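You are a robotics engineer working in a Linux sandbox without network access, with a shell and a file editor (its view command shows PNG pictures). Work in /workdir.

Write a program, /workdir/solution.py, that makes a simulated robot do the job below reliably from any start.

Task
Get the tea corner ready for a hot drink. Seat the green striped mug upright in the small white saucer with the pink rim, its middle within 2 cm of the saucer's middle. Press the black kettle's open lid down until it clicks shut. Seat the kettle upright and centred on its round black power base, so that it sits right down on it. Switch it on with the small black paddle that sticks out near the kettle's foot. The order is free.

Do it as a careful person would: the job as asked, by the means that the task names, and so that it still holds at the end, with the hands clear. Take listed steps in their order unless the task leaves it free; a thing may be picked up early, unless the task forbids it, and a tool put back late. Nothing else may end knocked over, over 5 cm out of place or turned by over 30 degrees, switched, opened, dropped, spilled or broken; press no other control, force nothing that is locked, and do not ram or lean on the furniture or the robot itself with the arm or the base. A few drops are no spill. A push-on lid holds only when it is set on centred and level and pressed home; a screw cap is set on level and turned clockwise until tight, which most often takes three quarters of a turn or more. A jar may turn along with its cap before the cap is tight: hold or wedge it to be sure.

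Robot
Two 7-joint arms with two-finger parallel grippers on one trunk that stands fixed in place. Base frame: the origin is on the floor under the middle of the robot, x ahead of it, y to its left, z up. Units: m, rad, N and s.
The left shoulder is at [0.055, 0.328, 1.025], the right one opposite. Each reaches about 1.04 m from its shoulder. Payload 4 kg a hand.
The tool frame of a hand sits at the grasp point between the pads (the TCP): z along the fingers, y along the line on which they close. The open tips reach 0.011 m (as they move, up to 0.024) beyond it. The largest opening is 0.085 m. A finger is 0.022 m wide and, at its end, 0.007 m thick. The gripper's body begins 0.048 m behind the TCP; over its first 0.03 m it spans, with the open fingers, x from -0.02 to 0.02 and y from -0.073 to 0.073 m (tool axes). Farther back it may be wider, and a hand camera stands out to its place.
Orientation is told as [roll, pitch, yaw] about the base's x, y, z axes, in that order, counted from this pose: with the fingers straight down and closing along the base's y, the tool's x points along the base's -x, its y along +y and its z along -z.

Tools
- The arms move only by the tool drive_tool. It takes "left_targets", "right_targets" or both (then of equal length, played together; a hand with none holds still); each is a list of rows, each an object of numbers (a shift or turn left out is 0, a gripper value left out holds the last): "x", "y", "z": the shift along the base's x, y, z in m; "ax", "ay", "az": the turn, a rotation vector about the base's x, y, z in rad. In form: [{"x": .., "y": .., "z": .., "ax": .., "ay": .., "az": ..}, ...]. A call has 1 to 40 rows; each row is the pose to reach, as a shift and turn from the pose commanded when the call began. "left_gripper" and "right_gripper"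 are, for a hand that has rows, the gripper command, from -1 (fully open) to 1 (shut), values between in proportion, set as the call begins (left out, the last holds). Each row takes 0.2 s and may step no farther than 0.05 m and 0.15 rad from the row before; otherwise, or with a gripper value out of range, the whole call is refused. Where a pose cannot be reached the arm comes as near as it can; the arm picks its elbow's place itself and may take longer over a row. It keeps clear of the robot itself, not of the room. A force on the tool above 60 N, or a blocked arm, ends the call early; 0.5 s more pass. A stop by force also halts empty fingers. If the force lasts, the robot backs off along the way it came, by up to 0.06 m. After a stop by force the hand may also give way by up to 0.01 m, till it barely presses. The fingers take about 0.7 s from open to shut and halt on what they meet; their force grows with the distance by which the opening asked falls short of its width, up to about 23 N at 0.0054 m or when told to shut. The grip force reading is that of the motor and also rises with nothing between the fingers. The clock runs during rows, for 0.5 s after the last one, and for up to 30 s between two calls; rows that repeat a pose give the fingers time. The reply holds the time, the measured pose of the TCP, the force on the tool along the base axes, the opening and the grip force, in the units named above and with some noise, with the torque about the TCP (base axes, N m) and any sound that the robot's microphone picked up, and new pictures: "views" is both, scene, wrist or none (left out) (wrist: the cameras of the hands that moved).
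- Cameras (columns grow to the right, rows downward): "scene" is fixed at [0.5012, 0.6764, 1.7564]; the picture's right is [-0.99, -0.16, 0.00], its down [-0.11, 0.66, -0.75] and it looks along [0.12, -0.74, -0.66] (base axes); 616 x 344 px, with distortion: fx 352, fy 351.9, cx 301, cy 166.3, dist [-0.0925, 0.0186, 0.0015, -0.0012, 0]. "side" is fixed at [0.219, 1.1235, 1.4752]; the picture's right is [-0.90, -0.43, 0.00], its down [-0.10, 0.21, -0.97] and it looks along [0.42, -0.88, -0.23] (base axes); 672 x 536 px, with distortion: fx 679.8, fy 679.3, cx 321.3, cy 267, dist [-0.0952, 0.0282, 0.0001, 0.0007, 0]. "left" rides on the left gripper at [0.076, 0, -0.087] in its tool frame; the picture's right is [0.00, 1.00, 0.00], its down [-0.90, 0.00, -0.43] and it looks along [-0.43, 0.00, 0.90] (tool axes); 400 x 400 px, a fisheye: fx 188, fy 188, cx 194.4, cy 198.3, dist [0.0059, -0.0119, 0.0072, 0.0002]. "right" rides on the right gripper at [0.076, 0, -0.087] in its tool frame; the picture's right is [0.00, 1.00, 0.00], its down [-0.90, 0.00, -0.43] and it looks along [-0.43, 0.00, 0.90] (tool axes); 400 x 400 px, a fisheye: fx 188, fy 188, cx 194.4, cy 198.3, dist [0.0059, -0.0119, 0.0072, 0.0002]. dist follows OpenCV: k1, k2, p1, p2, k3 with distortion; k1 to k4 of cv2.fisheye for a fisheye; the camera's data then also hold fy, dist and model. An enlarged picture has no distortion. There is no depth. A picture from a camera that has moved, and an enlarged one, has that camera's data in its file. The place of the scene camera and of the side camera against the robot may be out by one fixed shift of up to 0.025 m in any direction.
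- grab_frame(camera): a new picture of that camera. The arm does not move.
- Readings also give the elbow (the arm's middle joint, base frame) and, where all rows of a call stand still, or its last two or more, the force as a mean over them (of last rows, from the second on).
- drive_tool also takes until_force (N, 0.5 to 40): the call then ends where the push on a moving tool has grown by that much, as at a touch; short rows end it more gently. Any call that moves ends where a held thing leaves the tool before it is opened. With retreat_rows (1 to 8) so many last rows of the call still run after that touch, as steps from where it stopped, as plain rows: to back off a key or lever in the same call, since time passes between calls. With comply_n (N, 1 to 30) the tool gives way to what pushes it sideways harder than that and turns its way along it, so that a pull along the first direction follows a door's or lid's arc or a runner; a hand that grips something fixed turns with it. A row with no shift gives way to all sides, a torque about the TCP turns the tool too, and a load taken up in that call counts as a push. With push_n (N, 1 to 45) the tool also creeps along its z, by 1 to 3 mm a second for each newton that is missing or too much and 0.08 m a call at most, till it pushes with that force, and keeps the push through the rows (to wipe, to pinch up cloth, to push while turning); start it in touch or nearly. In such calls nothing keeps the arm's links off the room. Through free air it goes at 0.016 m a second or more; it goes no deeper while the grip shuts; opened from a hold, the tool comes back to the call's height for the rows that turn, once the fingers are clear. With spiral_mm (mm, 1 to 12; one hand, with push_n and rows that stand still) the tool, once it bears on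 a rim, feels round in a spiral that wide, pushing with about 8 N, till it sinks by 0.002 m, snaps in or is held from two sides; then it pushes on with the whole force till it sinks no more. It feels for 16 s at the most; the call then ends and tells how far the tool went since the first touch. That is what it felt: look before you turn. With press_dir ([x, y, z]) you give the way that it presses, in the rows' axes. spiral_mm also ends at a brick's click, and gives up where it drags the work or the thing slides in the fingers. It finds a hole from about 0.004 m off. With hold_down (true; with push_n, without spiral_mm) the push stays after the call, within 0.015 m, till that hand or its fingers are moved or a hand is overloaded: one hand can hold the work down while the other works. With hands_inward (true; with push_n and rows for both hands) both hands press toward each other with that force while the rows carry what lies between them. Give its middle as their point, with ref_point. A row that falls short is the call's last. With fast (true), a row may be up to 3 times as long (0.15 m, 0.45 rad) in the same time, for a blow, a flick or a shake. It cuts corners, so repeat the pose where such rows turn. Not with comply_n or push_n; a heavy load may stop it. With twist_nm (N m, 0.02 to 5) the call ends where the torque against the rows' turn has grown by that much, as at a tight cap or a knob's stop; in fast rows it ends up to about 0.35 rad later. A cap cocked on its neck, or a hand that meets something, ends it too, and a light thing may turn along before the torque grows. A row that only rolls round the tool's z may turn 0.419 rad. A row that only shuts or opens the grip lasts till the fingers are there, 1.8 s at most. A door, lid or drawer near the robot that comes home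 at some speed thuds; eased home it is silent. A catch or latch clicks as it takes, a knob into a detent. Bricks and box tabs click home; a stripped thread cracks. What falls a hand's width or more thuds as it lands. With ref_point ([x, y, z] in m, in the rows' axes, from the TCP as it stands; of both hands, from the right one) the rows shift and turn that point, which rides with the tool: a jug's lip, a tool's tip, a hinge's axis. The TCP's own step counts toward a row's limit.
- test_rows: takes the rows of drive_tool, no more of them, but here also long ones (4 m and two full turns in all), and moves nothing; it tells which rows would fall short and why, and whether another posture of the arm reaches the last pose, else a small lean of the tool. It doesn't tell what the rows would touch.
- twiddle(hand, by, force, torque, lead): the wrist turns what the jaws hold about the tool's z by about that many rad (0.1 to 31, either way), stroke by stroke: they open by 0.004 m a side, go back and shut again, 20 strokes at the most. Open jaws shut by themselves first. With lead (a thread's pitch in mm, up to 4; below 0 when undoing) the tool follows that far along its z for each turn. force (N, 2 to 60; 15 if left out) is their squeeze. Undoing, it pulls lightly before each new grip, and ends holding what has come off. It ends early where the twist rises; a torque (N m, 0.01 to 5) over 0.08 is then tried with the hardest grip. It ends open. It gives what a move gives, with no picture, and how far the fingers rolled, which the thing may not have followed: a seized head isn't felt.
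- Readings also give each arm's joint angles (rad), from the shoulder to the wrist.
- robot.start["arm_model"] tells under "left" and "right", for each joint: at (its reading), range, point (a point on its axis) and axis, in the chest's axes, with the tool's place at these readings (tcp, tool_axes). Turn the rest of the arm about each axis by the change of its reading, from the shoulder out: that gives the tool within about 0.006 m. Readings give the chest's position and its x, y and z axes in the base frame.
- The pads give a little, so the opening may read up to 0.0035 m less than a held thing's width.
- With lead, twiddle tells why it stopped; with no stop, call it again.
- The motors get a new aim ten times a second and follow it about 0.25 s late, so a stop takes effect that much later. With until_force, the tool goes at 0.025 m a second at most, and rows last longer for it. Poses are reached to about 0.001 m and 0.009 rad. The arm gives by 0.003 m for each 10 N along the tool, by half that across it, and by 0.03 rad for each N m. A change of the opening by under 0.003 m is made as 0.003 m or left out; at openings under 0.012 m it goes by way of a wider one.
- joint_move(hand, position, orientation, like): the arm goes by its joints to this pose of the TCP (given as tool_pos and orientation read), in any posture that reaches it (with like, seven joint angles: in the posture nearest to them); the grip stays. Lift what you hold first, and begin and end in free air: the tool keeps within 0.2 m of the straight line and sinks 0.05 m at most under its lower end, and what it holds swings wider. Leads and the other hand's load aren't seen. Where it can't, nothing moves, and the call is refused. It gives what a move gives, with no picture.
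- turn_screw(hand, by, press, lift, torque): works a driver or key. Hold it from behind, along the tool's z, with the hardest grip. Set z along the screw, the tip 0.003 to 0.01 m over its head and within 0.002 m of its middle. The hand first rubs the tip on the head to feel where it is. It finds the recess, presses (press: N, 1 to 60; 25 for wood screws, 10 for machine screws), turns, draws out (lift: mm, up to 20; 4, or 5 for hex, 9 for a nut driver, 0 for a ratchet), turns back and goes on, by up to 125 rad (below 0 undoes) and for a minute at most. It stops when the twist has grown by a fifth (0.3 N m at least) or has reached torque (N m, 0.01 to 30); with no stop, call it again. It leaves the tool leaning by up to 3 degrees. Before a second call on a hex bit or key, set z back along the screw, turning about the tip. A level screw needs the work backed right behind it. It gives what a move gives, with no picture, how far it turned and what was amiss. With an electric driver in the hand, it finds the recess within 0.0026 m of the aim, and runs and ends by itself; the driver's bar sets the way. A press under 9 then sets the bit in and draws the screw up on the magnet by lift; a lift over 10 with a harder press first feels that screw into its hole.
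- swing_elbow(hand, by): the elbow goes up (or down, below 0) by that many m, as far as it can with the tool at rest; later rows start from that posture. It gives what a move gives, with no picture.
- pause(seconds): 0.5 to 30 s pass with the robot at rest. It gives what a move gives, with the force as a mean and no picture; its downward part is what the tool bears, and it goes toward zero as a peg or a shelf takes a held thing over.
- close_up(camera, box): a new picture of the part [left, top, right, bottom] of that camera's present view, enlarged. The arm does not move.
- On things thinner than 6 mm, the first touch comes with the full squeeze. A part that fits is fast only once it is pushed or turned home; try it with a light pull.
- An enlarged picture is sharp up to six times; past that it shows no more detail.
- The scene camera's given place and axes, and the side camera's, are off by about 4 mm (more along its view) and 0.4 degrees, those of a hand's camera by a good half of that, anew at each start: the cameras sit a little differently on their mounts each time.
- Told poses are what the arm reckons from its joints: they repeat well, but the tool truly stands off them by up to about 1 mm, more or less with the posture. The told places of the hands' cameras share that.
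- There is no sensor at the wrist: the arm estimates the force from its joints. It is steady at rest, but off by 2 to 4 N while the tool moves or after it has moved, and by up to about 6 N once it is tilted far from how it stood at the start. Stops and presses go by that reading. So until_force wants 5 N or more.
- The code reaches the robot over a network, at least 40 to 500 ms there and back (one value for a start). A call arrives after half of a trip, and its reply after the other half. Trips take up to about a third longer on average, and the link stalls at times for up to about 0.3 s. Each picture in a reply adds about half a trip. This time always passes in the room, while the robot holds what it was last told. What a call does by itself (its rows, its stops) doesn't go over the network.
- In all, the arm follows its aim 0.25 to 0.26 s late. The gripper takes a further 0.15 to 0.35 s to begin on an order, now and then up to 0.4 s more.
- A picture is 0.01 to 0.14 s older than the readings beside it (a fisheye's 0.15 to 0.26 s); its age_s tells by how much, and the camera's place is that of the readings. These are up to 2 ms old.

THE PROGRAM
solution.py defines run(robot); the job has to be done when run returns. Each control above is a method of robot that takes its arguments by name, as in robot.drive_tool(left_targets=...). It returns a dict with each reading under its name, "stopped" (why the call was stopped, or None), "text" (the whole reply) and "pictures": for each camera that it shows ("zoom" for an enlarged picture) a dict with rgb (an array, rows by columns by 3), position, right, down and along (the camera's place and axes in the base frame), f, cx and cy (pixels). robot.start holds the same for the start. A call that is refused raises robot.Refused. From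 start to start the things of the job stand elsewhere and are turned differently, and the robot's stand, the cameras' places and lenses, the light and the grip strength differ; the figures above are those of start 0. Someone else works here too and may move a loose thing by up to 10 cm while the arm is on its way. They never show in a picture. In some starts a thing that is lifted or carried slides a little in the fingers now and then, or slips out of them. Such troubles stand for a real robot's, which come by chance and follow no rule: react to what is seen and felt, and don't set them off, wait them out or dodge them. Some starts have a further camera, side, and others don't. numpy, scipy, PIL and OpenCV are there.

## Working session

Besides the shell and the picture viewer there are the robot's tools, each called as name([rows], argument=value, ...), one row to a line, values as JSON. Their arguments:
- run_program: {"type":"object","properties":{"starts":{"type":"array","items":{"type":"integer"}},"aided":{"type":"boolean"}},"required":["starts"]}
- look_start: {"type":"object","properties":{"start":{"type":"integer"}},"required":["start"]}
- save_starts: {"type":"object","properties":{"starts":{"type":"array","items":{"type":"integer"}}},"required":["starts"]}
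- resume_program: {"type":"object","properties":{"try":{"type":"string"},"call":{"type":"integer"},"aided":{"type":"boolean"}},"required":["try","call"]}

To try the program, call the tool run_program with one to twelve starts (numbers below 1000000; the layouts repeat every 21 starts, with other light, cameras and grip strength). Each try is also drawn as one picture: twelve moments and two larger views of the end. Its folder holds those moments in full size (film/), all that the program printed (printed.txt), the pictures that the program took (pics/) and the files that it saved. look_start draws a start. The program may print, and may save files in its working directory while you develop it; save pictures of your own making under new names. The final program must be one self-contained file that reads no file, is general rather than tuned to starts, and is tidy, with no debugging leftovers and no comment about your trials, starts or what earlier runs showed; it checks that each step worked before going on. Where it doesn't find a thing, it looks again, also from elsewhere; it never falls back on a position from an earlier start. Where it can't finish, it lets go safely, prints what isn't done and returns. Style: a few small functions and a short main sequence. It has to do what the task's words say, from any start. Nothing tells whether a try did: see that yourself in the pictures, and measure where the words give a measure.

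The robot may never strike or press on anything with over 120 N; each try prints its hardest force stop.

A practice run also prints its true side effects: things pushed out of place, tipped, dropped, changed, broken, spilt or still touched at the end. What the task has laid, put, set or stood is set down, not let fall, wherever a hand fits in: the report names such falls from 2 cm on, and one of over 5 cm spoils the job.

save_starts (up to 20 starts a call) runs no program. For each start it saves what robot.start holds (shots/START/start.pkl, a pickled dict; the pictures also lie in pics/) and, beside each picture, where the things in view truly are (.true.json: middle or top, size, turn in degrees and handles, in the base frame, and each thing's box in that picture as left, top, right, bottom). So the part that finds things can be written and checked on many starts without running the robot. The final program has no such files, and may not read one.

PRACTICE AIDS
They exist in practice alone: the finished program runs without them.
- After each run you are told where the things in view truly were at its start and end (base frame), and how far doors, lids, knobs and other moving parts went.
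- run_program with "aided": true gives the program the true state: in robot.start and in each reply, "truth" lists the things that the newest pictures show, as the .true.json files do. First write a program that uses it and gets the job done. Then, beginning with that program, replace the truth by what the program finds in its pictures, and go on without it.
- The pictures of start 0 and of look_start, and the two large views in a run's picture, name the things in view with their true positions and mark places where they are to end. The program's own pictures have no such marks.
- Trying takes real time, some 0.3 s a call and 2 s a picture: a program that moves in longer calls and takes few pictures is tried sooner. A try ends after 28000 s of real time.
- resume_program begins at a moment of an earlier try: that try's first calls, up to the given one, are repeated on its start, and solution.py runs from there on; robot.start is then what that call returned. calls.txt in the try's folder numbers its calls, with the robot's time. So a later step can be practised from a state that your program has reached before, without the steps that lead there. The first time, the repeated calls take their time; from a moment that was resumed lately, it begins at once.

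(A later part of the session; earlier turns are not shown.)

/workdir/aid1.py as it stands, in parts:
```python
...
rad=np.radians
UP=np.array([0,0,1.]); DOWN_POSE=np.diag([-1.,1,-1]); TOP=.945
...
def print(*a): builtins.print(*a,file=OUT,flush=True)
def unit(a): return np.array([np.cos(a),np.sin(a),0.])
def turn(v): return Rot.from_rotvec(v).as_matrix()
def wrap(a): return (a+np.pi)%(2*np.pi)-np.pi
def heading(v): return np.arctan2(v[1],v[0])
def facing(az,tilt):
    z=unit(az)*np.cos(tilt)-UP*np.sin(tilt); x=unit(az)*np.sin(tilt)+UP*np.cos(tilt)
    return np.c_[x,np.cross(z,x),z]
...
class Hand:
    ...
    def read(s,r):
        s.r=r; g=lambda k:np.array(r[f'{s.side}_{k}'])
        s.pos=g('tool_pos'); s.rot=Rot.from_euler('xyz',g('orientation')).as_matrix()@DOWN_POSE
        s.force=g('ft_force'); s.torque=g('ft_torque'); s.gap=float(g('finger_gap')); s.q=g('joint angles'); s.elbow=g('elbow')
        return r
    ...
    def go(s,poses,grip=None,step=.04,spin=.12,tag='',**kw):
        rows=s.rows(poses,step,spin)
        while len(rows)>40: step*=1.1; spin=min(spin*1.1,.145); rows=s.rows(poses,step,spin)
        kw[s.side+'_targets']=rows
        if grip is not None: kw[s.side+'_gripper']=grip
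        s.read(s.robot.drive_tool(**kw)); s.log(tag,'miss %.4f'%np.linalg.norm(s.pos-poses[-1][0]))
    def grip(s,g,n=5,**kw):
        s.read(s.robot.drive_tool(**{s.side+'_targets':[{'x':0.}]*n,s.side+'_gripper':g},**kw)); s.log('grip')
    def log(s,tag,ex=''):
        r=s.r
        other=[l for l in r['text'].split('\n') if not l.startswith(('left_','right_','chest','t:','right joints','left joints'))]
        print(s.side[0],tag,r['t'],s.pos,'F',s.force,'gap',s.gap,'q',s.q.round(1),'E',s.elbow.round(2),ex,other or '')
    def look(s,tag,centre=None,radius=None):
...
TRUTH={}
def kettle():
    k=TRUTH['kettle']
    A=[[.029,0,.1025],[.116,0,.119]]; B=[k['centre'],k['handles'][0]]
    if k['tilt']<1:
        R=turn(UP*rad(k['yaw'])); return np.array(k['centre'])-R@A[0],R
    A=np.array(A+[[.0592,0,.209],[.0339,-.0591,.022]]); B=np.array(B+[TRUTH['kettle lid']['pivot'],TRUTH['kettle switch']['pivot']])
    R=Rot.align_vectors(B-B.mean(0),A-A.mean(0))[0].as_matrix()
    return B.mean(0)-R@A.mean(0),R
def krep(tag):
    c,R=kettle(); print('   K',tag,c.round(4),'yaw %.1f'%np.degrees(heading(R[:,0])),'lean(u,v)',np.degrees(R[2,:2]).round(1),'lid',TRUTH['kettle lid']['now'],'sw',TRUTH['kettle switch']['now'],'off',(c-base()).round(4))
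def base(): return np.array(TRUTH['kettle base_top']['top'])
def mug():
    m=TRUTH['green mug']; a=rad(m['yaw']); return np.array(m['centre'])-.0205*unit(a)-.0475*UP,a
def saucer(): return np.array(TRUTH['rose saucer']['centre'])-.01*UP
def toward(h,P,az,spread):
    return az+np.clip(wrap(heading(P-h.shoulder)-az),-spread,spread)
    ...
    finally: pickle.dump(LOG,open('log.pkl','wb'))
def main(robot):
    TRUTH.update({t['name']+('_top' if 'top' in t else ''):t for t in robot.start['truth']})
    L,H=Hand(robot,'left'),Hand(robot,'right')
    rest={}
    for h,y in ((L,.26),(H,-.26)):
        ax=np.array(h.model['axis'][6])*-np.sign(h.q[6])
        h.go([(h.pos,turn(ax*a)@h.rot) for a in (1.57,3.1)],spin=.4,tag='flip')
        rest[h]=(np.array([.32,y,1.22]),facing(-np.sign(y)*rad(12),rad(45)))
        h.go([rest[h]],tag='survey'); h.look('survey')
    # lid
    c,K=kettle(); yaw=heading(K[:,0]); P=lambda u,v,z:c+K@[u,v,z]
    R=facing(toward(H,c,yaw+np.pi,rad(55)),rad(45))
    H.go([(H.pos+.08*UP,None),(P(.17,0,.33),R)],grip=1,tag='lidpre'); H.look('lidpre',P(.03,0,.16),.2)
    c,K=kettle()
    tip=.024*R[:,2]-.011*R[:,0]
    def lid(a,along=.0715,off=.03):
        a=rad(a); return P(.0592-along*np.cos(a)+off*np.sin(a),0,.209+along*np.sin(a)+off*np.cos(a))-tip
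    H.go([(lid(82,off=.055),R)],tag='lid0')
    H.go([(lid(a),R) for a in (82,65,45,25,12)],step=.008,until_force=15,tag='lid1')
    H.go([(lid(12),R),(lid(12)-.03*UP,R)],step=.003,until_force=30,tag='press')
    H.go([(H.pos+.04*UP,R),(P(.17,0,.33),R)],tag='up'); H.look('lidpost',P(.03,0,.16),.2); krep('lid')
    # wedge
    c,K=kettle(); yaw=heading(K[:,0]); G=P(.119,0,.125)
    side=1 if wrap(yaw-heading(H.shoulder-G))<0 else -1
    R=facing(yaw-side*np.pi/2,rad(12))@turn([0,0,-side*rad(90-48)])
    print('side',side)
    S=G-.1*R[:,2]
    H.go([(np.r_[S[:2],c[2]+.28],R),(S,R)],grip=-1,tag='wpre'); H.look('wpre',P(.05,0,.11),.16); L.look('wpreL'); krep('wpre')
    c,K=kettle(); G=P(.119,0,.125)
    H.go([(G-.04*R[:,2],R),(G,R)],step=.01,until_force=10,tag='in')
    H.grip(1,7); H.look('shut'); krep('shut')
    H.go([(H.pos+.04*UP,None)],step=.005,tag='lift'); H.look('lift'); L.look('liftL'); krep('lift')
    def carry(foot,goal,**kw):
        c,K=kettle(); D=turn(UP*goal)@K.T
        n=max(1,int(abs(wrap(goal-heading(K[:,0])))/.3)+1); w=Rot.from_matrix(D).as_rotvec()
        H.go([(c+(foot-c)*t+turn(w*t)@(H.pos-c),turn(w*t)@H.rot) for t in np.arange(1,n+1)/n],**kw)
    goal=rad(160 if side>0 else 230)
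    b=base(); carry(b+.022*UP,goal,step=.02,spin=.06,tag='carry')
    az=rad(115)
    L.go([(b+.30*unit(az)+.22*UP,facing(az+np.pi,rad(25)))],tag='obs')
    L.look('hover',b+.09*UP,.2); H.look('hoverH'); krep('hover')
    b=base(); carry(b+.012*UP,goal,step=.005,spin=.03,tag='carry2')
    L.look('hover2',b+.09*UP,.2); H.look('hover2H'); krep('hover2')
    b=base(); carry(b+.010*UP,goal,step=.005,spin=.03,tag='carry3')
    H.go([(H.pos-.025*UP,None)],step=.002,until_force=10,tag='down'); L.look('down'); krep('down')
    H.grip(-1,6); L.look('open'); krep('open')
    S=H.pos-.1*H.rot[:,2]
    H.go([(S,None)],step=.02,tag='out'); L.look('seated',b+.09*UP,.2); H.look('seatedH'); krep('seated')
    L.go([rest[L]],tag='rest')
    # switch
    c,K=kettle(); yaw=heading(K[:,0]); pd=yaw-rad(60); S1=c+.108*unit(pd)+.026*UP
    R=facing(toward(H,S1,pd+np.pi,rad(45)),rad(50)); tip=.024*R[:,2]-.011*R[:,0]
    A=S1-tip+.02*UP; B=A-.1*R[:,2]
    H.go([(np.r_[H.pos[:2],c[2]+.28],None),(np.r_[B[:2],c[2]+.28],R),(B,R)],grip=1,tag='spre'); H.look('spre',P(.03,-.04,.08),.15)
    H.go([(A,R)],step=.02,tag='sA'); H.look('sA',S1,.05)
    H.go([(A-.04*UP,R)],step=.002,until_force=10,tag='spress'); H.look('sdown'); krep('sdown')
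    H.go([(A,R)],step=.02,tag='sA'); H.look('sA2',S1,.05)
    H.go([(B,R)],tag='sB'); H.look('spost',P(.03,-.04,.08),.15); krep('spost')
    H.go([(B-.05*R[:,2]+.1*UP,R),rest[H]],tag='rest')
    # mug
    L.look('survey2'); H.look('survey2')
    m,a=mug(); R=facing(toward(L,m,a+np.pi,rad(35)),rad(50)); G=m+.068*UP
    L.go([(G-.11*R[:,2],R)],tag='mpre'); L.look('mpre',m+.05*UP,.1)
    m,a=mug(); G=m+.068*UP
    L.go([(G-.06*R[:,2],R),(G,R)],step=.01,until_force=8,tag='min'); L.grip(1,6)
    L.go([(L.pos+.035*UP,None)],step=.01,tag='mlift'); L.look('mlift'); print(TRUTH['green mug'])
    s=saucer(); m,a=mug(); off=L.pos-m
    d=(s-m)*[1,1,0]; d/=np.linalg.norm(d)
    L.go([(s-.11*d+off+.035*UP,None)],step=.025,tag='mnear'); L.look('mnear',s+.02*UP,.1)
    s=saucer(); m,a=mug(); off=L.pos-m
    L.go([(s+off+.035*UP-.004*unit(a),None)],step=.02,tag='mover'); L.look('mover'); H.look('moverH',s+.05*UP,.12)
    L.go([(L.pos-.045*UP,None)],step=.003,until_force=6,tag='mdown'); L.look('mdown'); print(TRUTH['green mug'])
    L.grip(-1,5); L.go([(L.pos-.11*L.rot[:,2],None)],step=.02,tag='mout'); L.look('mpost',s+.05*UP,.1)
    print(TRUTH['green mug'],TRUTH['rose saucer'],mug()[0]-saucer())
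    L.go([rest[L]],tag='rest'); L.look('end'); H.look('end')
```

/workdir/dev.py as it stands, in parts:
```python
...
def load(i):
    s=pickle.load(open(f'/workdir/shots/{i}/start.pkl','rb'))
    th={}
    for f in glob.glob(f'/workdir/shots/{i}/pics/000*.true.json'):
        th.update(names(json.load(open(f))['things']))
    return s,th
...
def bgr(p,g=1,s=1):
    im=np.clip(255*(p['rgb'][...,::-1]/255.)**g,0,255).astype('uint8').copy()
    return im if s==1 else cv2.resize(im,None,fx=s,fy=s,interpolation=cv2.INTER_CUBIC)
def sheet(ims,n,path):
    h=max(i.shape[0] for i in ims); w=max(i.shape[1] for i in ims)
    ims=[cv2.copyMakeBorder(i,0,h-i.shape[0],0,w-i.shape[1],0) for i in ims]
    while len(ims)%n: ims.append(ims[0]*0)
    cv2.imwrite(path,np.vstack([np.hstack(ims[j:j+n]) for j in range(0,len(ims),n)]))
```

View /workdir/runs/007_start16/film.png

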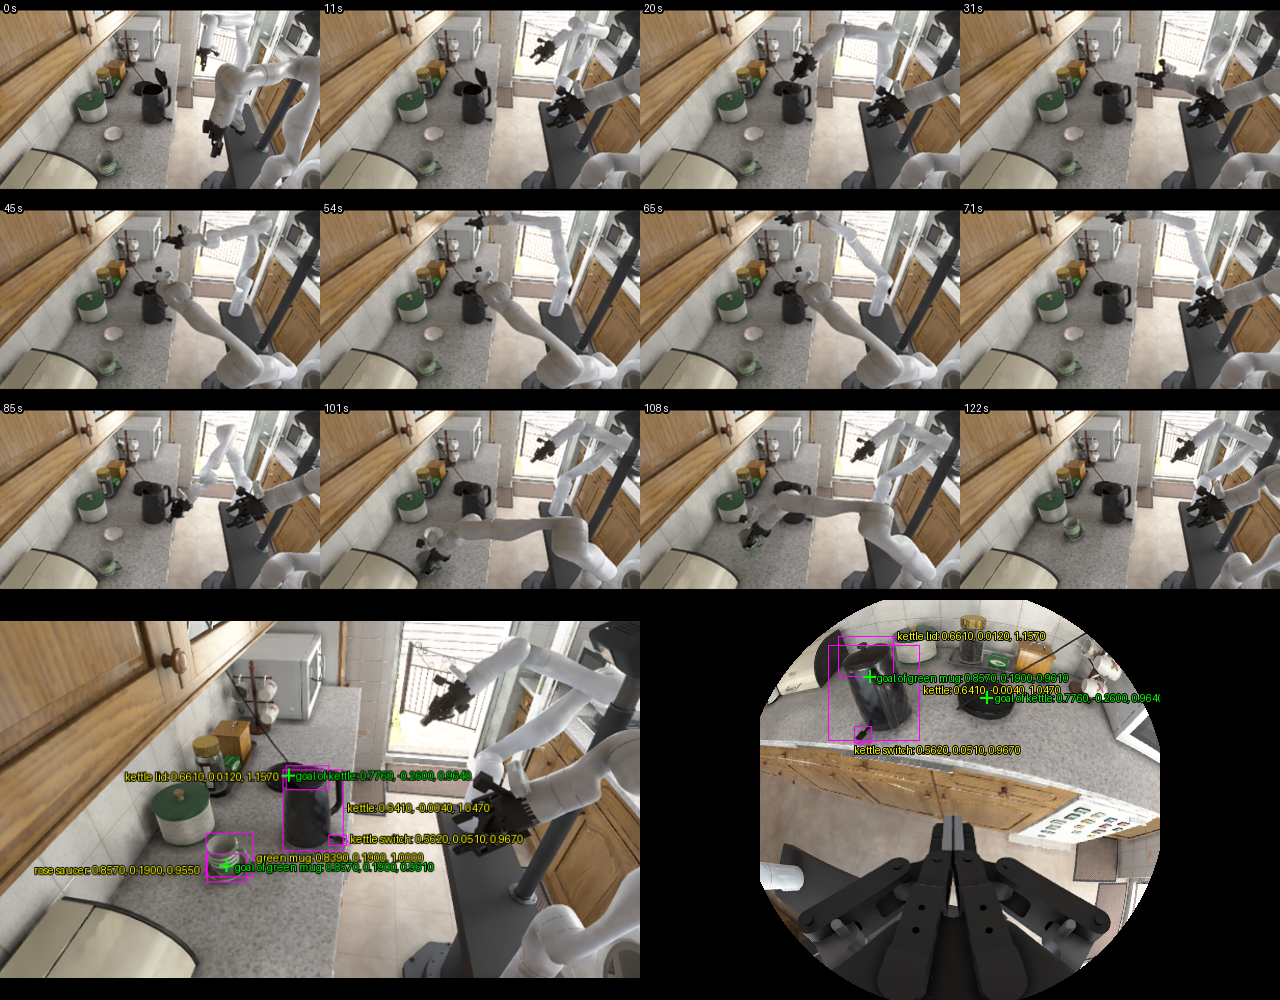

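```bash
cd /workdir && for s in 5 9 13 15 2; do echo == $s; grep -E "^r (wpre|in|grip|lift|carry|carry2|down|out) |out of reach" runs/007_start$s/log.txt | sed -e 's/right hand out of reach, approached as far as the arm can//' | cut -c1-215; done; python3 - <<'E'
import pickle
s=pickle.load(open('/workdir/shots/0/start.pkl','rb'))
print(s['arm_model']['right'])
E
```

```text
== 5
r wpre 33.4 [ 0.4445 -0.0475  1.0902] F [-1.7  5.1 -1.3] gap 0.0852 q [ 1.5  0.6  0.3  1.8  1.2  1.4 -3.1] E [ 0.08 -0.1   1.37] miss 0.0005 
r in 39.0 [ 0.5291 -0.0956  1.0696] F [-4.   6.9  0.4] gap 0.0852 q [ 1.5  0.7  0.7  1.9  1.2  1.1 -3.1] E [ 0.08 -0.07  1.35] miss 0.0004 
r grip 42.0 [ 0.5295 -0.0966  1.0672] F [-3.4  5.3 -8.7] gap 0.0384 q [ 1.5  0.7  0.7  1.9  1.2  1.1 -3. ] E [ 0.08 -0.06  1.35]  
r lift 44.8 [ 0.5292 -0.0967  1.1091] F [ -3.7   5.1 -16.5] gap 0.0384 q [ 1.6  0.6  0.7  1.8  1.2  1.1 -3. ] E [ 0.07 -0.09  1.37] miss 0.0019 
r carry 50.3 [ 0.5678 -0.3625  1.116 ] F [ -2.3   6.3 -14.2] gap 0.0352 q [ 1.2  0.4  0.9  2.1  1.5  0.9 -2.9] E [ 0.13 -0.16  1.4 ] miss 0.0018 
r carry2 55.3 [ 0.567  -0.3644  1.1073] F [ -2.5   5.1 -11.9] gap 0.0348 q [ 1.2  0.4  0.9  2.1  1.5  0.9 -2.8] E [ 0.13 -0.16  1.4 ] miss 0.0008 
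r down 59.9 [ 0.5666 -0.3643  1.0939] F [ -4.    4.6 -10.3] gap 0.0344 q [ 1.2  0.5  0.9  2.1  1.5  0.8 -2.8] E [ 0.13 -0.16  1.4 ] miss 0.0139 ["stopped in row 10 (right hand): the force on the tool changed by as m
r grip 63.4 [ 0.5649 -0.3677  1.0949] F [-6.6  1.3 -1.9] gap 0.0844 q [ 1.2  0.4  0.9  2.1  1.5  0.8 -2.8] E [ 0.13 -0.16  1.4 ]  
r out 66.4 [ 0.4986 -0.2956  1.1196] F [-4.   4.   0.4] gap 0.0848 q [ 1.5  0.3  0.8  2.1  1.3  1.1 -2.7] E [ 0.08 -0.19  1.42] miss 0.0049 
== 9
r wpre 34.9 [ 0.5916 -0.0852  1.0905] F [ 0.4 -2.8  0.8] gap 0.0848 q [-1.8 -1.6 -1.   1.2 -0.7  1.3 -1.7] E [0.13 0.08 1.  ] miss 0.0005 
r in 40.8 [ 0.6533 -0.162   1.0689] F [ 1.9 -4.9  1.3] gap 0.0848 q [-1.9 -1.6 -1.1  1.3 -0.8  1.1 -1.6] E [0.18 0.07 1.  ] miss 0.0007 
r grip 43.5 [ 0.6525 -0.1622  1.0691] F [ 0.7 -5.4 -0.1] gap 0.0474 q [-1.9 -1.6 -1.1  1.3 -0.7  1.1 -1.6] E [0.18 0.07 1.  ]  
r lift 47.2 [ 0.6525 -0.1622  1.1086] F [  1.5  -4.1 -14. ] gap 0.0474 q [-1.9 -1.6 -1.   1.3 -0.7  1.1 -1.6] E [0.19 0.07 1.02] miss 0.0005 
r carry 53.4 [ 0.7002 -0.5644  1.1103] F [  1.7  -5.8 -12. ] gap 0.0467 q [-2.7 -0.6 -2.2  1.9 -0.5 -0.4 -0.8] E [ 0.28 -0.2   1.36] miss 0.0010 
r carry2 60.6 [ 0.7009 -0.5642  1.1004] F [  0.3  -6.  -12. ] gap 0.0467 q [-2.7 -0.7 -2.2  1.9 -0.5 -0.4 -0.8] E [ 0.29 -0.19  1.35] miss 0.0008 
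r down 66.6 [ 0.7008 -0.5647  1.0868] F [ 2.  -4.7 -5.3] gap 0.0464 q [-2.7 -0.7 -2.2  1.9 -0.5 -0.5 -0.8] E [ 0.29 -0.2   1.35] miss 0.0150 ["stopped in row 11 (right hand): the force on the tool changed by as much
r grip 70.0 [ 0.7006 -0.5651  1.0876] F [-0.1 -6.1  1.4] gap 0.0848 q [-2.7 -0.7 -2.2  1.9 -0.5 -0.5 -0.8] E [ 0.29 -0.2   1.35]  
r out 72.8 [ 0.6274 -0.5005  1.1057] F [ 1.2 -3.1  0.8] gap 0.0848 q [-2.3 -0.6 -2.   2.1 -0.7 -0.5 -0.7] E [ 0.21 -0.15  1.37] miss 0.0030 
== 13
r lidpre 17.1 [0.5283 0.0742 1.2772] F [-0.2 -2.1  0.5] gap 0.0 q [ 1.1  0.8 -0.3  0.1  1.2  2.  -1.1] E [ 0.22 -0.06  1.31] miss 0.0628 [': row 14 (row 14: joint 4 at its end (1 is at the shoulder); short by 0.024 
r lid0 19.2 [0.5335 0.072  1.272 ] F [-0.7 -1.4  0.5] gap 0.0 q [ 1.1  0.9 -0.3  0.   1.2  2.  -1.1] E [ 0.22 -0.05  1.3 ] miss 0.0294 [': row 1 (row 1: joint 4 at its end (1 is at the shoulder); short by 0.029 m an
r up 31.1 [0.5631 0.0476 1.2459] F [-0.6 -2.1  0.2] gap 0.0 q [ 1.   0.9 -0.3  0.   1.1  2.  -1.1] E [ 0.25 -0.06  1.28] miss 0.0850 [': row 5 (row 5: joint 4 at its end (1 is at the shoulder); short by 0.014 m and 
r wpre 36.2 [0.4672 0.0701 1.0902] F [ 0.6 -2.   3. ] gap 0.0852 q [ 1.1  0.5 -0.3  2.   1.8  1.3 -1.7] E [ 0.17 -0.16  1.39] miss 0.0002 
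r in 42.4 [0.5648 0.0763 1.0704] F [-1.3 -2.7  2.3] gap 0.0852 q [ 0.9  0.6 -0.2  1.8  1.9  1.2 -1.7] E [ 0.21 -0.14  1.37] miss 0.0010 
r grip 45.6 [0.5651 0.0768 1.0664] F [-0.3 -2.1 -5.8] gap 0.0384 q [ 0.9  0.6 -0.2  1.9  1.9  1.2 -1.7] E [ 0.21 -0.14  1.37]  
r lift 49.4 [0.5646 0.0771 1.1098] F [ -0.5  -1.  -12.5] gap 0.0384 q [ 0.9  0.5 -0.3  1.8  1.9  1.1 -1.6] E [ 0.2  -0.17  1.39] miss 0.0034 
r carry 58.4 [ 0.5561 -0.3299  1.1158] F [  0.4  -1.7 -12.6] gap 0.03 q [-1.2  1.  -1.2  1.5 -0.4  1.2  2.2] E [ 0.18 -0.66  1.25] miss 0.0013 
r carry2 66.1 [ 0.5569 -0.3288  1.1053] F [ -0.3  -1.8 -12. ] gap 0.03 q [-1.1  1.  -1.2  1.4 -0.5  1.2  2. ] E [ 0.19 -0.65  1.27] miss 0.0004 
r down 71.4 [ 0.5544 -0.3284  1.0924] F [-1.2  0.5 -5.5] gap 0.03 q [-1.2  1.  -1.2  1.5 -0.5  1.2  2.1] E [ 0.18 -0.65  1.27] miss 0.0140 ["stopped in row 10 (right hand): the force on the tool changed by as much a
r grip 75.1 [ 0.5526 -0.3278  1.0956] F [-6.5 -0.9  4.4] gap 0.0848 q [-1.2  0.9 -1.2  1.5 -0.5  1.2  2.1] E [ 0.18 -0.65  1.27]  
r out 78.1 [ 0.5322 -0.4218  1.1226] F [ 1.4 -1.6  2.1] gap 0.0852 q [-1.3  1.  -1.1  1.3 -0.4  1.5  2. ] E [ 0.16 -0.66  1.27] miss 0.0050 
== 15
r lidpre 15.4 [0.5427 0.0248 1.2768] F [1.1 0.3 1.6] gap 0.0 q [ 1.   0.9 -0.2  0.   1.1  2.  -1.1] E [ 0.24 -0.06  1.3 ] miss 0.0561 [': row 13 (row 13: joint 4, 6 at its end (1 is at the shoulder); short by 0.019 
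r lid0 17.3 [0.5524 0.0152 1.2653] F [1.  0.  1.5] gap 0.0 q [ 1.   0.9 -0.2  0.   1.1  2.1 -1.1] E [ 0.25 -0.06  1.29] miss 0.0144 [': row 2 (row 2: joint 4, 6 at its end (1 is at the shoulder); short by 0.015 m an
r up 28.0 [ 0.5645 -0.0064  1.248 ] F [ 2.  -0.2  0.9] gap 0.0 q [ 0.9  0.9 -0.1  0.1  1.   2.1 -1.2] E [ 0.26 -0.07  1.29] miss 0.0809 [': row 5 (row 5: joint 6 at its end (1 is at the shoulder); short by 0.01 m an
r wpre 32.2 [0.4755 0.0317 1.0899] F [ 2.2 -0.2  1.1] gap 0.0852 q [ 1.1  0.5 -0.2  1.9  1.6  1.4 -1.7] E [ 0.16 -0.14  1.39] miss 0.0004 
r in 37.2 [0.5737 0.0177 1.0695] F [ 0.6 -0.8  1.3] gap 0.0852 q [ 1.   0.6 -0.1  1.8  1.7  1.3 -1.7] E [ 0.2  -0.13  1.37] miss 0.0012 
r grip 40.0 [0.5721 0.0208 1.0686] F [0.8 2.5 1.3] gap 0.0445 q [ 1.   0.6 -0.2  1.8  1.8  1.2 -1.7] E [ 0.2  -0.14  1.37]  
r lift 43.9 [0.5736 0.0181 1.1094] F [  0.4  -0.4 -14.4] gap 0.042 q [ 1.   0.5 -0.2  1.8  1.7  1.2 -1.6] E [ 0.19 -0.16  1.39] miss 0.0032 
r carry 52.7 [ 0.5336 -0.2964  1.1149] F [  1.4  -0.3 -11.7] gap 0.0308 q [-1.3  1.  -1.4  1.7 -0.4  1.   2.2] E [ 0.16 -0.67  1.25] miss 0.0004 
r carry2 58.7 [ 0.5347 -0.2967  1.1107] F [ -0.3   1.2 -11.7] gap 0.0308 q [-1.2  1.  -1.3  1.6 -0.4  1.1  2. ] E [ 0.17 -0.65  1.27] miss 0.0010 
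r down 62.8 [ 0.534  -0.2951  1.0981] F [ 1.5  1.2 -6.9] gap 0.0308 q [-1.2  1.  -1.3  1.6 -0.4  1.   2. ] E [ 0.17 -0.65  1.27] miss 0.0142 ["stopped in row 10 (right hand): the force on the tool changed by as much
r grip 65.9 [ 0.5312 -0.2933  1.101 ] F [-6.1  1.6  3.7] gap 0.084 q [-1.2  0.9 -1.3  1.7 -0.4  1.   2. ] E [ 0.16 -0.65  1.28]  
r out 68.4 [ 0.5105 -0.3882  1.1275] F [1.  1.  0.7] gap 0.0848 q [-1.3  1.  -1.3  1.5 -0.4  1.3  2. ] E [ 0.13 -0.67  1.27] miss 0.0063 
== 2
r wpre 33.1 [ 0.6877 -0.1261  1.0905] F [-5.5 -1.  -0.2] gap 0.0853 q [-0.4  1.2 -0.8  0.8 -0.6  1.4  2.4] E [ 0.41 -0.49  1.2 ] miss 0.0003 
r in 38.8 [ 0.679  -0.029   1.0694] F [-5.2 -0.5  0.4] gap 0.0853 q [-0.3  1.1 -0.9  0.9 -0.6  1.2  2.5] E [ 0.42 -0.45  1.2 ] miss 0.0004 
r grip 41.8 [ 0.6762 -0.0282  1.0673] F [-8.3  0.9  0.7] gap 0.0454 q [-0.3  1.1 -0.9  0.9 -0.6  1.3  2.4] E [ 0.42 -0.45  1.2 ]  
r lift 45.4 [ 0.6791 -0.0293  1.1106] F [ -5.2   0.1 -14.5] gap 0.0454 q [-0.3  1.1 -0.9  0.9 -0.6  1.3  2.4] E [ 0.42 -0.44  1.22] miss 0.0045 
r carry 50.1 [ 0.705  -0.2736  1.1102] F [ -6.   -0.4 -13.3] gap 0.0446 q [-0.8  1.  -0.8  1.2 -0.8  1.2  2.4] E [ 0.31 -0.57  1.26] miss 0.0005 
r carry2 56.4 [ 0.7057 -0.2739  1.0999] F [ -5.9   0.  -13.1] gap 0.0446 q [-0.8  1.  -0.8  1.2 -0.8  1.2  2.4] E [ 0.31 -0.57  1.26] miss 0.0004 
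r down 60.9 [ 0.7037 -0.2742  1.0862] F [-7.1  0.2 -4.9] gap 0.0446 q [-0.8  1.  -0.8  1.2 -0.7  1.2  2.5] E [ 0.31 -0.58  1.25] miss 0.0136 ["stopped in row 10 (right hand): the force on the tool changed by as much
r grip 64.3 [ 0.7031 -0.2755  1.0877] F [-7.2 -1.   2.3] gap 0.0853 q [-0.8  1.  -0.8  1.2 -0.7  1.2  2.5] E [ 0.31 -0.58  1.25]  
r out 67.0 [ 0.6743 -0.3672  1.1068] F [-6.5  0.6  1.7] gap 0.0853 q [-0.9  1.  -0.8  1.1 -0.7  1.4  2.4] E [ 0.28 -0.61  1.25] miss 0.0037 
{'at': [1.40918, -0.12985, 1.29573, 1.62385, 0.12462, 1.55439, 3.02605], 'range': [[-3.05433, 3.05433], [-2.19911, 2.19911], [-3.05433, 3.05433], [0.03491, 2.53073], [-3.05433, 3.05433], [-2.04204, 2.04204], [-3.05433, 3.05433]], 'point': [[0.06, -0.33, -0.1284], [0.0653, -0.3309, 0.0], [0.0672, -0.3588, 0.2086], [0.0621, -0.3794, 0.418], [0.2683, -0.3486, 0.4152], [0.3735, -0.3359, 0.4133], [0.3733, -0.3357, 0.2459]], 'axis': [[0.0, 0.0, 1.0], [-0.987, 0.1609, 0.0], [0.0208, 0.1278, -0.9916], [-0.1145, 0.9856, 0.1246], [-0.9929, -0.1176, 0.0174], [-0.1176, 0.9931, 0.0003], [0.001, -0.0002, 1.0]], 'slides': [False, False, False, False, False, False, False], 'tcp': [0.3731, -0.3357, 0.1038], 'tool_axes': [[-1.0, -0.0023, 0.001], [-0.0023, 1.0, 0.0002], [-0.001, 0.0002, -1.0]]}
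```

```bash
cd /workdir && python3 - <<'E'
import pickle,cv2
from dev import *
ims=[]
for s in (13,9):
    L=pickle.load(open(f'runs/007_start{s}/log.pkl','rb'))
    for e in L:
        if e['tag'] in ('lidpre','wpre','lift','hover','hoverH','seated','spre') or (e['tag']=='survey' and e['side']=='right'):
            im=bgr(e['pics'][0]); cv2.putText(im,f"{s} {e['tag']}",(2,14),0,.5,(0,255,255),1); ims.append(im)
sheet(ims,4,'v/a.png')
E
```

```text
(no output)
```

View /workdir/v/a.png

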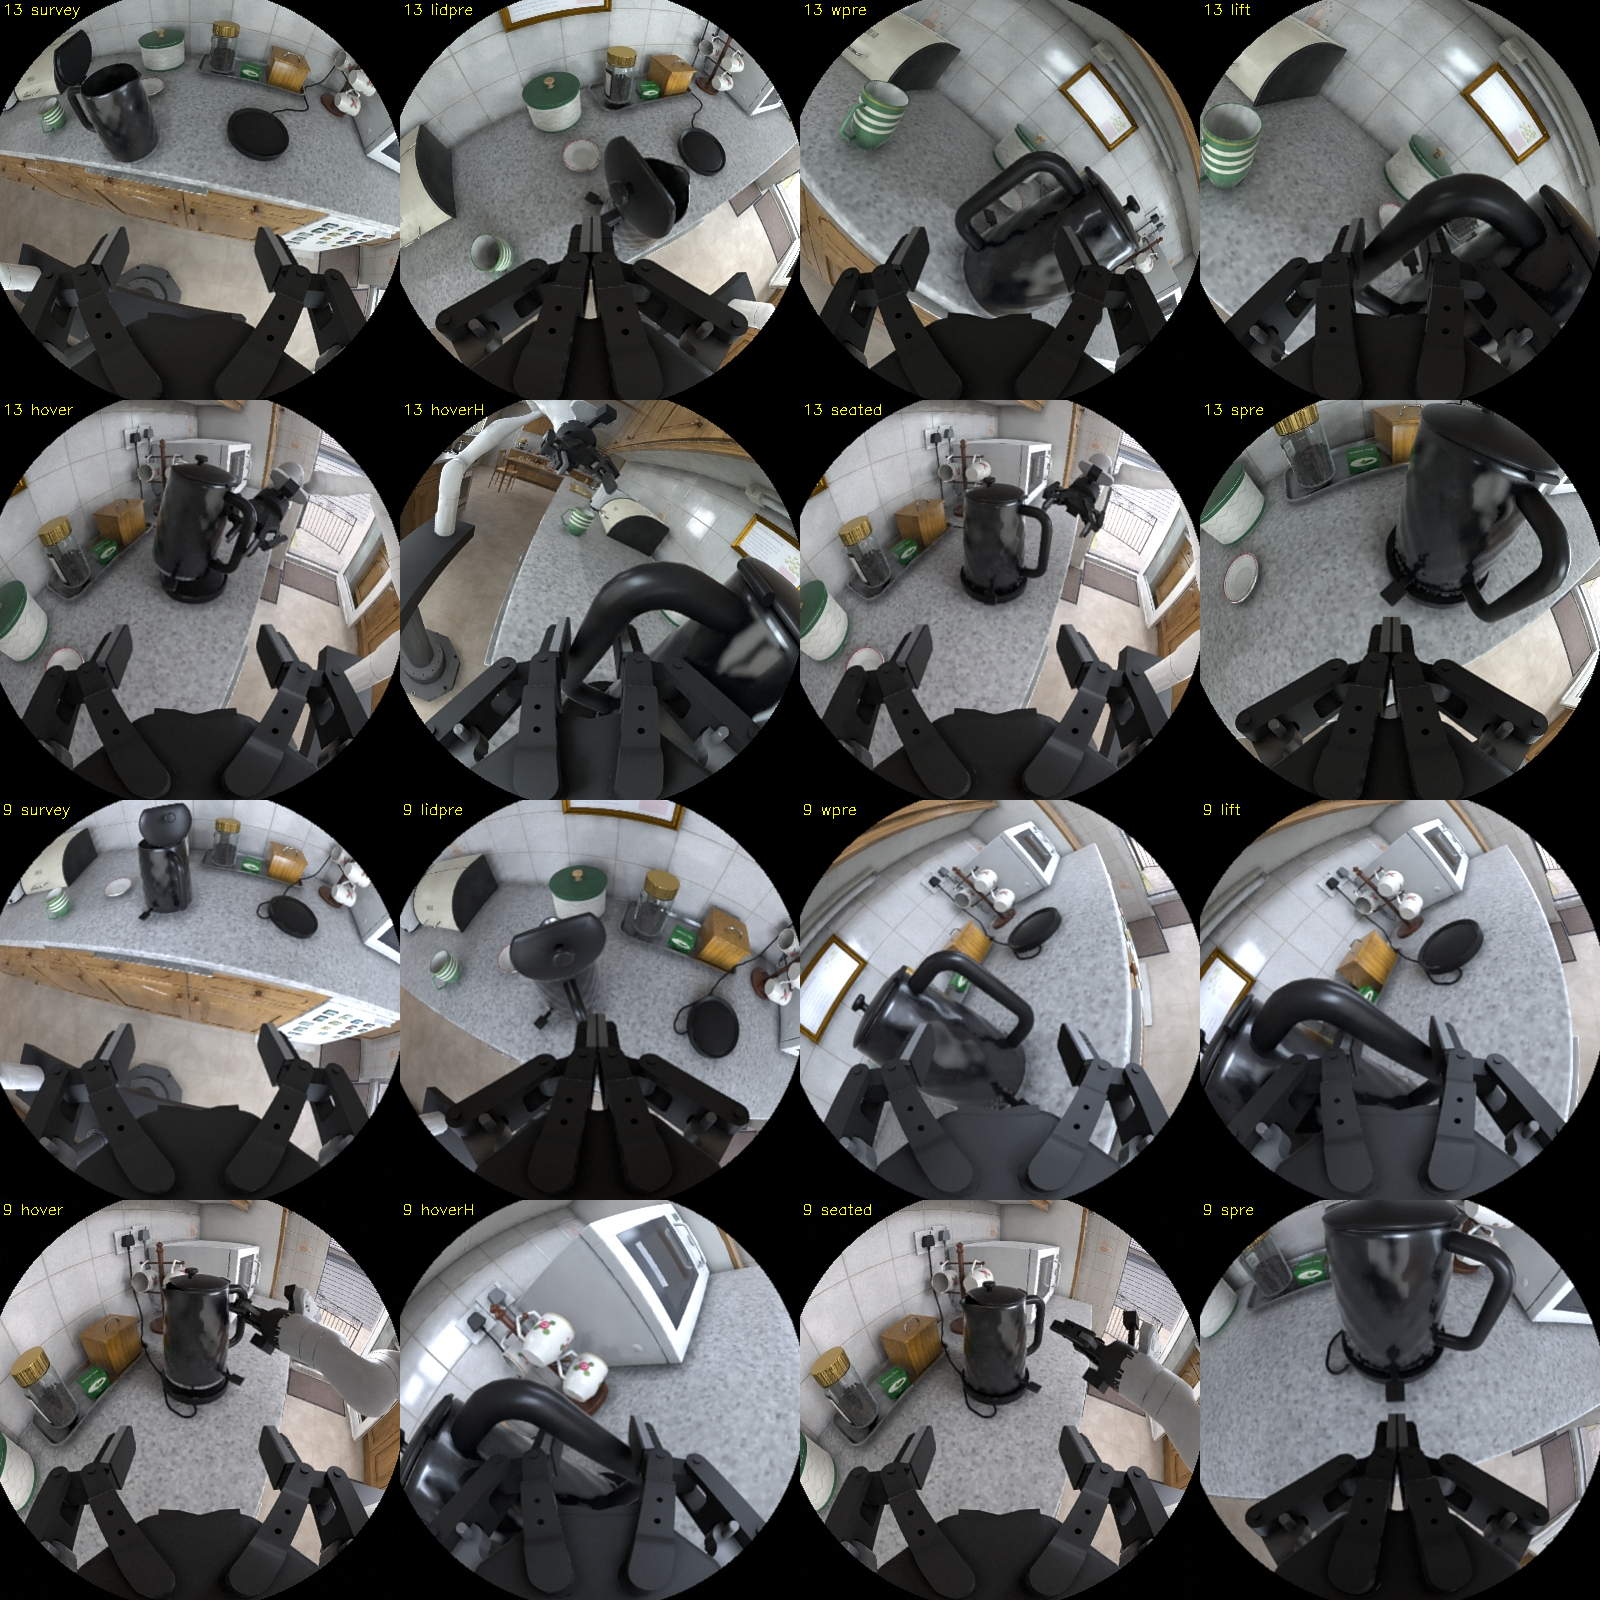

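```bash
cd /workdir && python3 - <<'E'
s=open('aid1.py').read()
head=s[:s.index('def main(robot):')]
main='''def main(robot):
    TRUTH.update({t['name']+('_top' if 'top' in t else ''):t for t in robot.start['truth']})
    L,H=Hand(robot,'left'),Hand(robot,'right')
    rest={}
    def both(tag): L.look(tag); H.look(tag)
    for h,y in ((L,.30),(H,-.30)):
        ax=np.array(h.model['axis'][6])*-np.sign(h.q[6])
        h.go([(h.pos,turn(ax*a)@h.rot) for a in (1.57,3.1)],spin=.4,tag='flip')
        rest[h]=(np.array([.36,y,1.24]),facing(-np.sign(y)*rad(15),rad(32)))
        h.go([rest[h]],tag='survey'); h.look('survey')
    # lid
    c,K=kettle(); yaw=heading(K[:,0]); P=lambda u,v,z:c+K@[u,v,z]
    h=min((L,H),key=lambda h:abs(wrap(heading(c-h.shoulder)-yaw-np.pi)))
    R=facing(toward(h,c,yaw+np.pi,rad(45)),rad(45))
    h.go([(h.pos+.06*UP,None),(P(.17,0,.33),R)],grip=1,tag='lidpre'); both('lidpre')
    c,K=kettle()
    tip=.024*R[:,2]-.011*R[:,0]
    def lid(a,along=.0715,off=.03):
        a=rad(a); return P(.0592-along*np.cos(a)+off*np.sin(a),0,.209+along*np.sin(a)+off*np.cos(a))-tip
    h.go([(lid(82,off=.055),R)],tag='lid0')
    h.go([(lid(a),R) for a in (82,65,45,25,12,4)],step=.008,until_force=15,tag='lid1')
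    f0=h.force[2]
    for i in range(9):
        h.read(robot.drive_tool(**{h.side+'_targets':[{'z':-.004},{'z':-.008}]})); h.log('press')
        if 'click' in h.r['text'] or h.force[2]-f0>45: break
    h.go([(h.pos+(.008*i+.04)*UP,R)],tag='up')
    h.go([(P(.17,0,.33),R),(rest[h][0]+.04*UP,rest[h][1]),rest[h]],grip=-1,tag='up'); both('lidpost'); krep('lid')
    # wedge
    c,K=kettle(); yaw=heading(K[:,0]); G=P(.119,0,.125)
    side=1 if wrap(yaw-heading(H.shoulder-G))<0 else -1
    if side<0: L.go([(np.array([.36,.52,1.26]),facing(rad(-35),rad(32)))],tag='park')
    R=facing(yaw-side*np.pi/2,rad(12))@turn([0,0,-side*rad(THETA)])
    print('side',side)
    S=G-.1*R[:,2]
    H.go([(np.r_[S[:2],c[2]+.24],R),(S,R)],grip=-1,tag='wpre'); both('wpre'); krep('wpre')
    c,K=kettle(); G=P(.119,0,.125)
    H.go([(G-.04*R[:,2],R),(G,R)],grip=-.75,step=.01,until_force=10,tag='in'); both('in')
    H.grip(1,7); H.look('shut'); krep('shut')
    H.go([(H.pos+.04*UP,None)],step=.005,tag='lift'); both('lift'); krep('lift')
    def carry(foot,goal,**kw):
        c,K=kettle(); D=turn(UP*goal)@K.T
        n=max(1,int(abs(wrap(goal-heading(K[:,0])))/.3)+1); w=Rot.from_matrix(D).as_rotvec()
        H.go([(c+(foot-c)*t+turn(w*t)@(H.pos-c),turn(w*t)@H.rot) for t in np.arange(1,n+1)/n],**kw)
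    goal=rad(160 if side>0 else 230)
    b=base(); carry(b+.025*UP,goal,step=.02,spin=.06,tag='carry')
    az=rad(110)
    L.go([(b+.30*unit(az)+.2*UP,facing(az+np.pi,rad(18)))],tag='obs')
    both('hover'); krep('hover')
    b=base(); carry(b+.014*UP,goal,step=.005,spin=.03,tag='carry2')
    both('hover2'); krep('hover2')
    b=base(); carry(b+.012*UP,goal,step=.005,spin=.03,tag='carry3')
    H.go([(H.pos-.025*UP,None)],step=.002,until_force=10,tag='down'); both('down'); krep('down')
    H.grip(1-2*(H.gap+.022)/.085,6); L.look('open'); krep('open')
    S=H.pos-.1*H.rot[:,2]
    H.go([(S,None)],step=.02,tag='out'); both('seated'); krep('seated')
    L.go([rest[L]],tag='rest')
    # switch
    c,K=kettle(); yaw=heading(K[:,0]); pd=yaw-rad(60); S1=c+.108*unit(pd)+.026*UP
    R=facing(toward(H,S1,pd+np.pi,rad(45)),rad(50)); tip=.024*R[:,2]-.011*R[:,0]
    A=S1-tip+.02*UP; B=A-.1*R[:,2]
    H.go([(np.r_[H.pos[:2],c[2]+.28],None),(np.r_[B[:2],c[2]+.28],R),(B,R)],grip=1,tag='spre'); both('spre')
    H.go([(A,R)],step=.02,tag='sA')
    H.go([(A-.04*UP,R)],step=.002,until_force=10,tag='spress'); H.look('sdown'); krep('sdown')
    H.go([(A,R)],step=.02,tag='sA')
    H.go([(B,R)],tag='sB'); both('spost'); krep('spost')
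    H.go([(B-.05*R[:,2]+.1*UP,R),rest[H]],grip=-1,tag='rest')
    # mug
    L.go([(np.array([.5,.22,1.22]),facing(0,rad(45)))],tag='msurvey')
    both('survey2')
    m,a=mug(); R=facing(toward(L,m,a+np.pi,rad(35)),rad(50)); G=m+.068*UP
    L.go([(G-.11*R[:,2],R)],tag='mpre'); both('mpre')
    m,a=mug(); G=m+.068*UP
    L.go([(G-.06*R[:,2],R),(G,R)],step=.01,until_force=8,tag='min'); L.look('min'); L.grip(1,6)
    L.go([(L.pos+.035*UP,None)],step=.01,tag='mlift'); L.look('mlift'); print(TRUTH['green mug'])
    s=saucer(); m,a=mug(); off=L.pos-m
    d=(s-m)*[1,1,0]; d/=np.linalg.norm(d)
    L.go([(s-.12*d+off+.035*UP,None)],step=.025,tag='mnear')
    az=rad(225); H.go([(s+.26*unit(az)+.2*UP,facing(az+np.pi,rad(28)))],tag='obsH'); both('mnear')
    s=saucer(); m,a=mug(); off=L.pos-m
    L.go([(s+off+.035*UP-.004*unit(a),None)],step=.02,tag='mover'); both('mover')
    L.go([(L.pos-.045*UP,None)],step=.003,until_force=6,tag='mdown'); L.look('mdown'); print(TRUTH['green mug'])
    L.grip(-1,5); L.go([(L.pos-.11*L.rot[:,2],None)],step=.02,tag='mout'); both('mpost')
    print(TRUTH['green mug'],TRUTH['rose saucer'],mug()[0]-saucer())
    L.go([rest[L]],tag='rest'); H.go([rest[H]],tag='rest'); both('end')
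THETA=32
'''
open('aid2.py','w').write(head+main)
E
cp aid2.py solution.py
```

```text
(no output)
```

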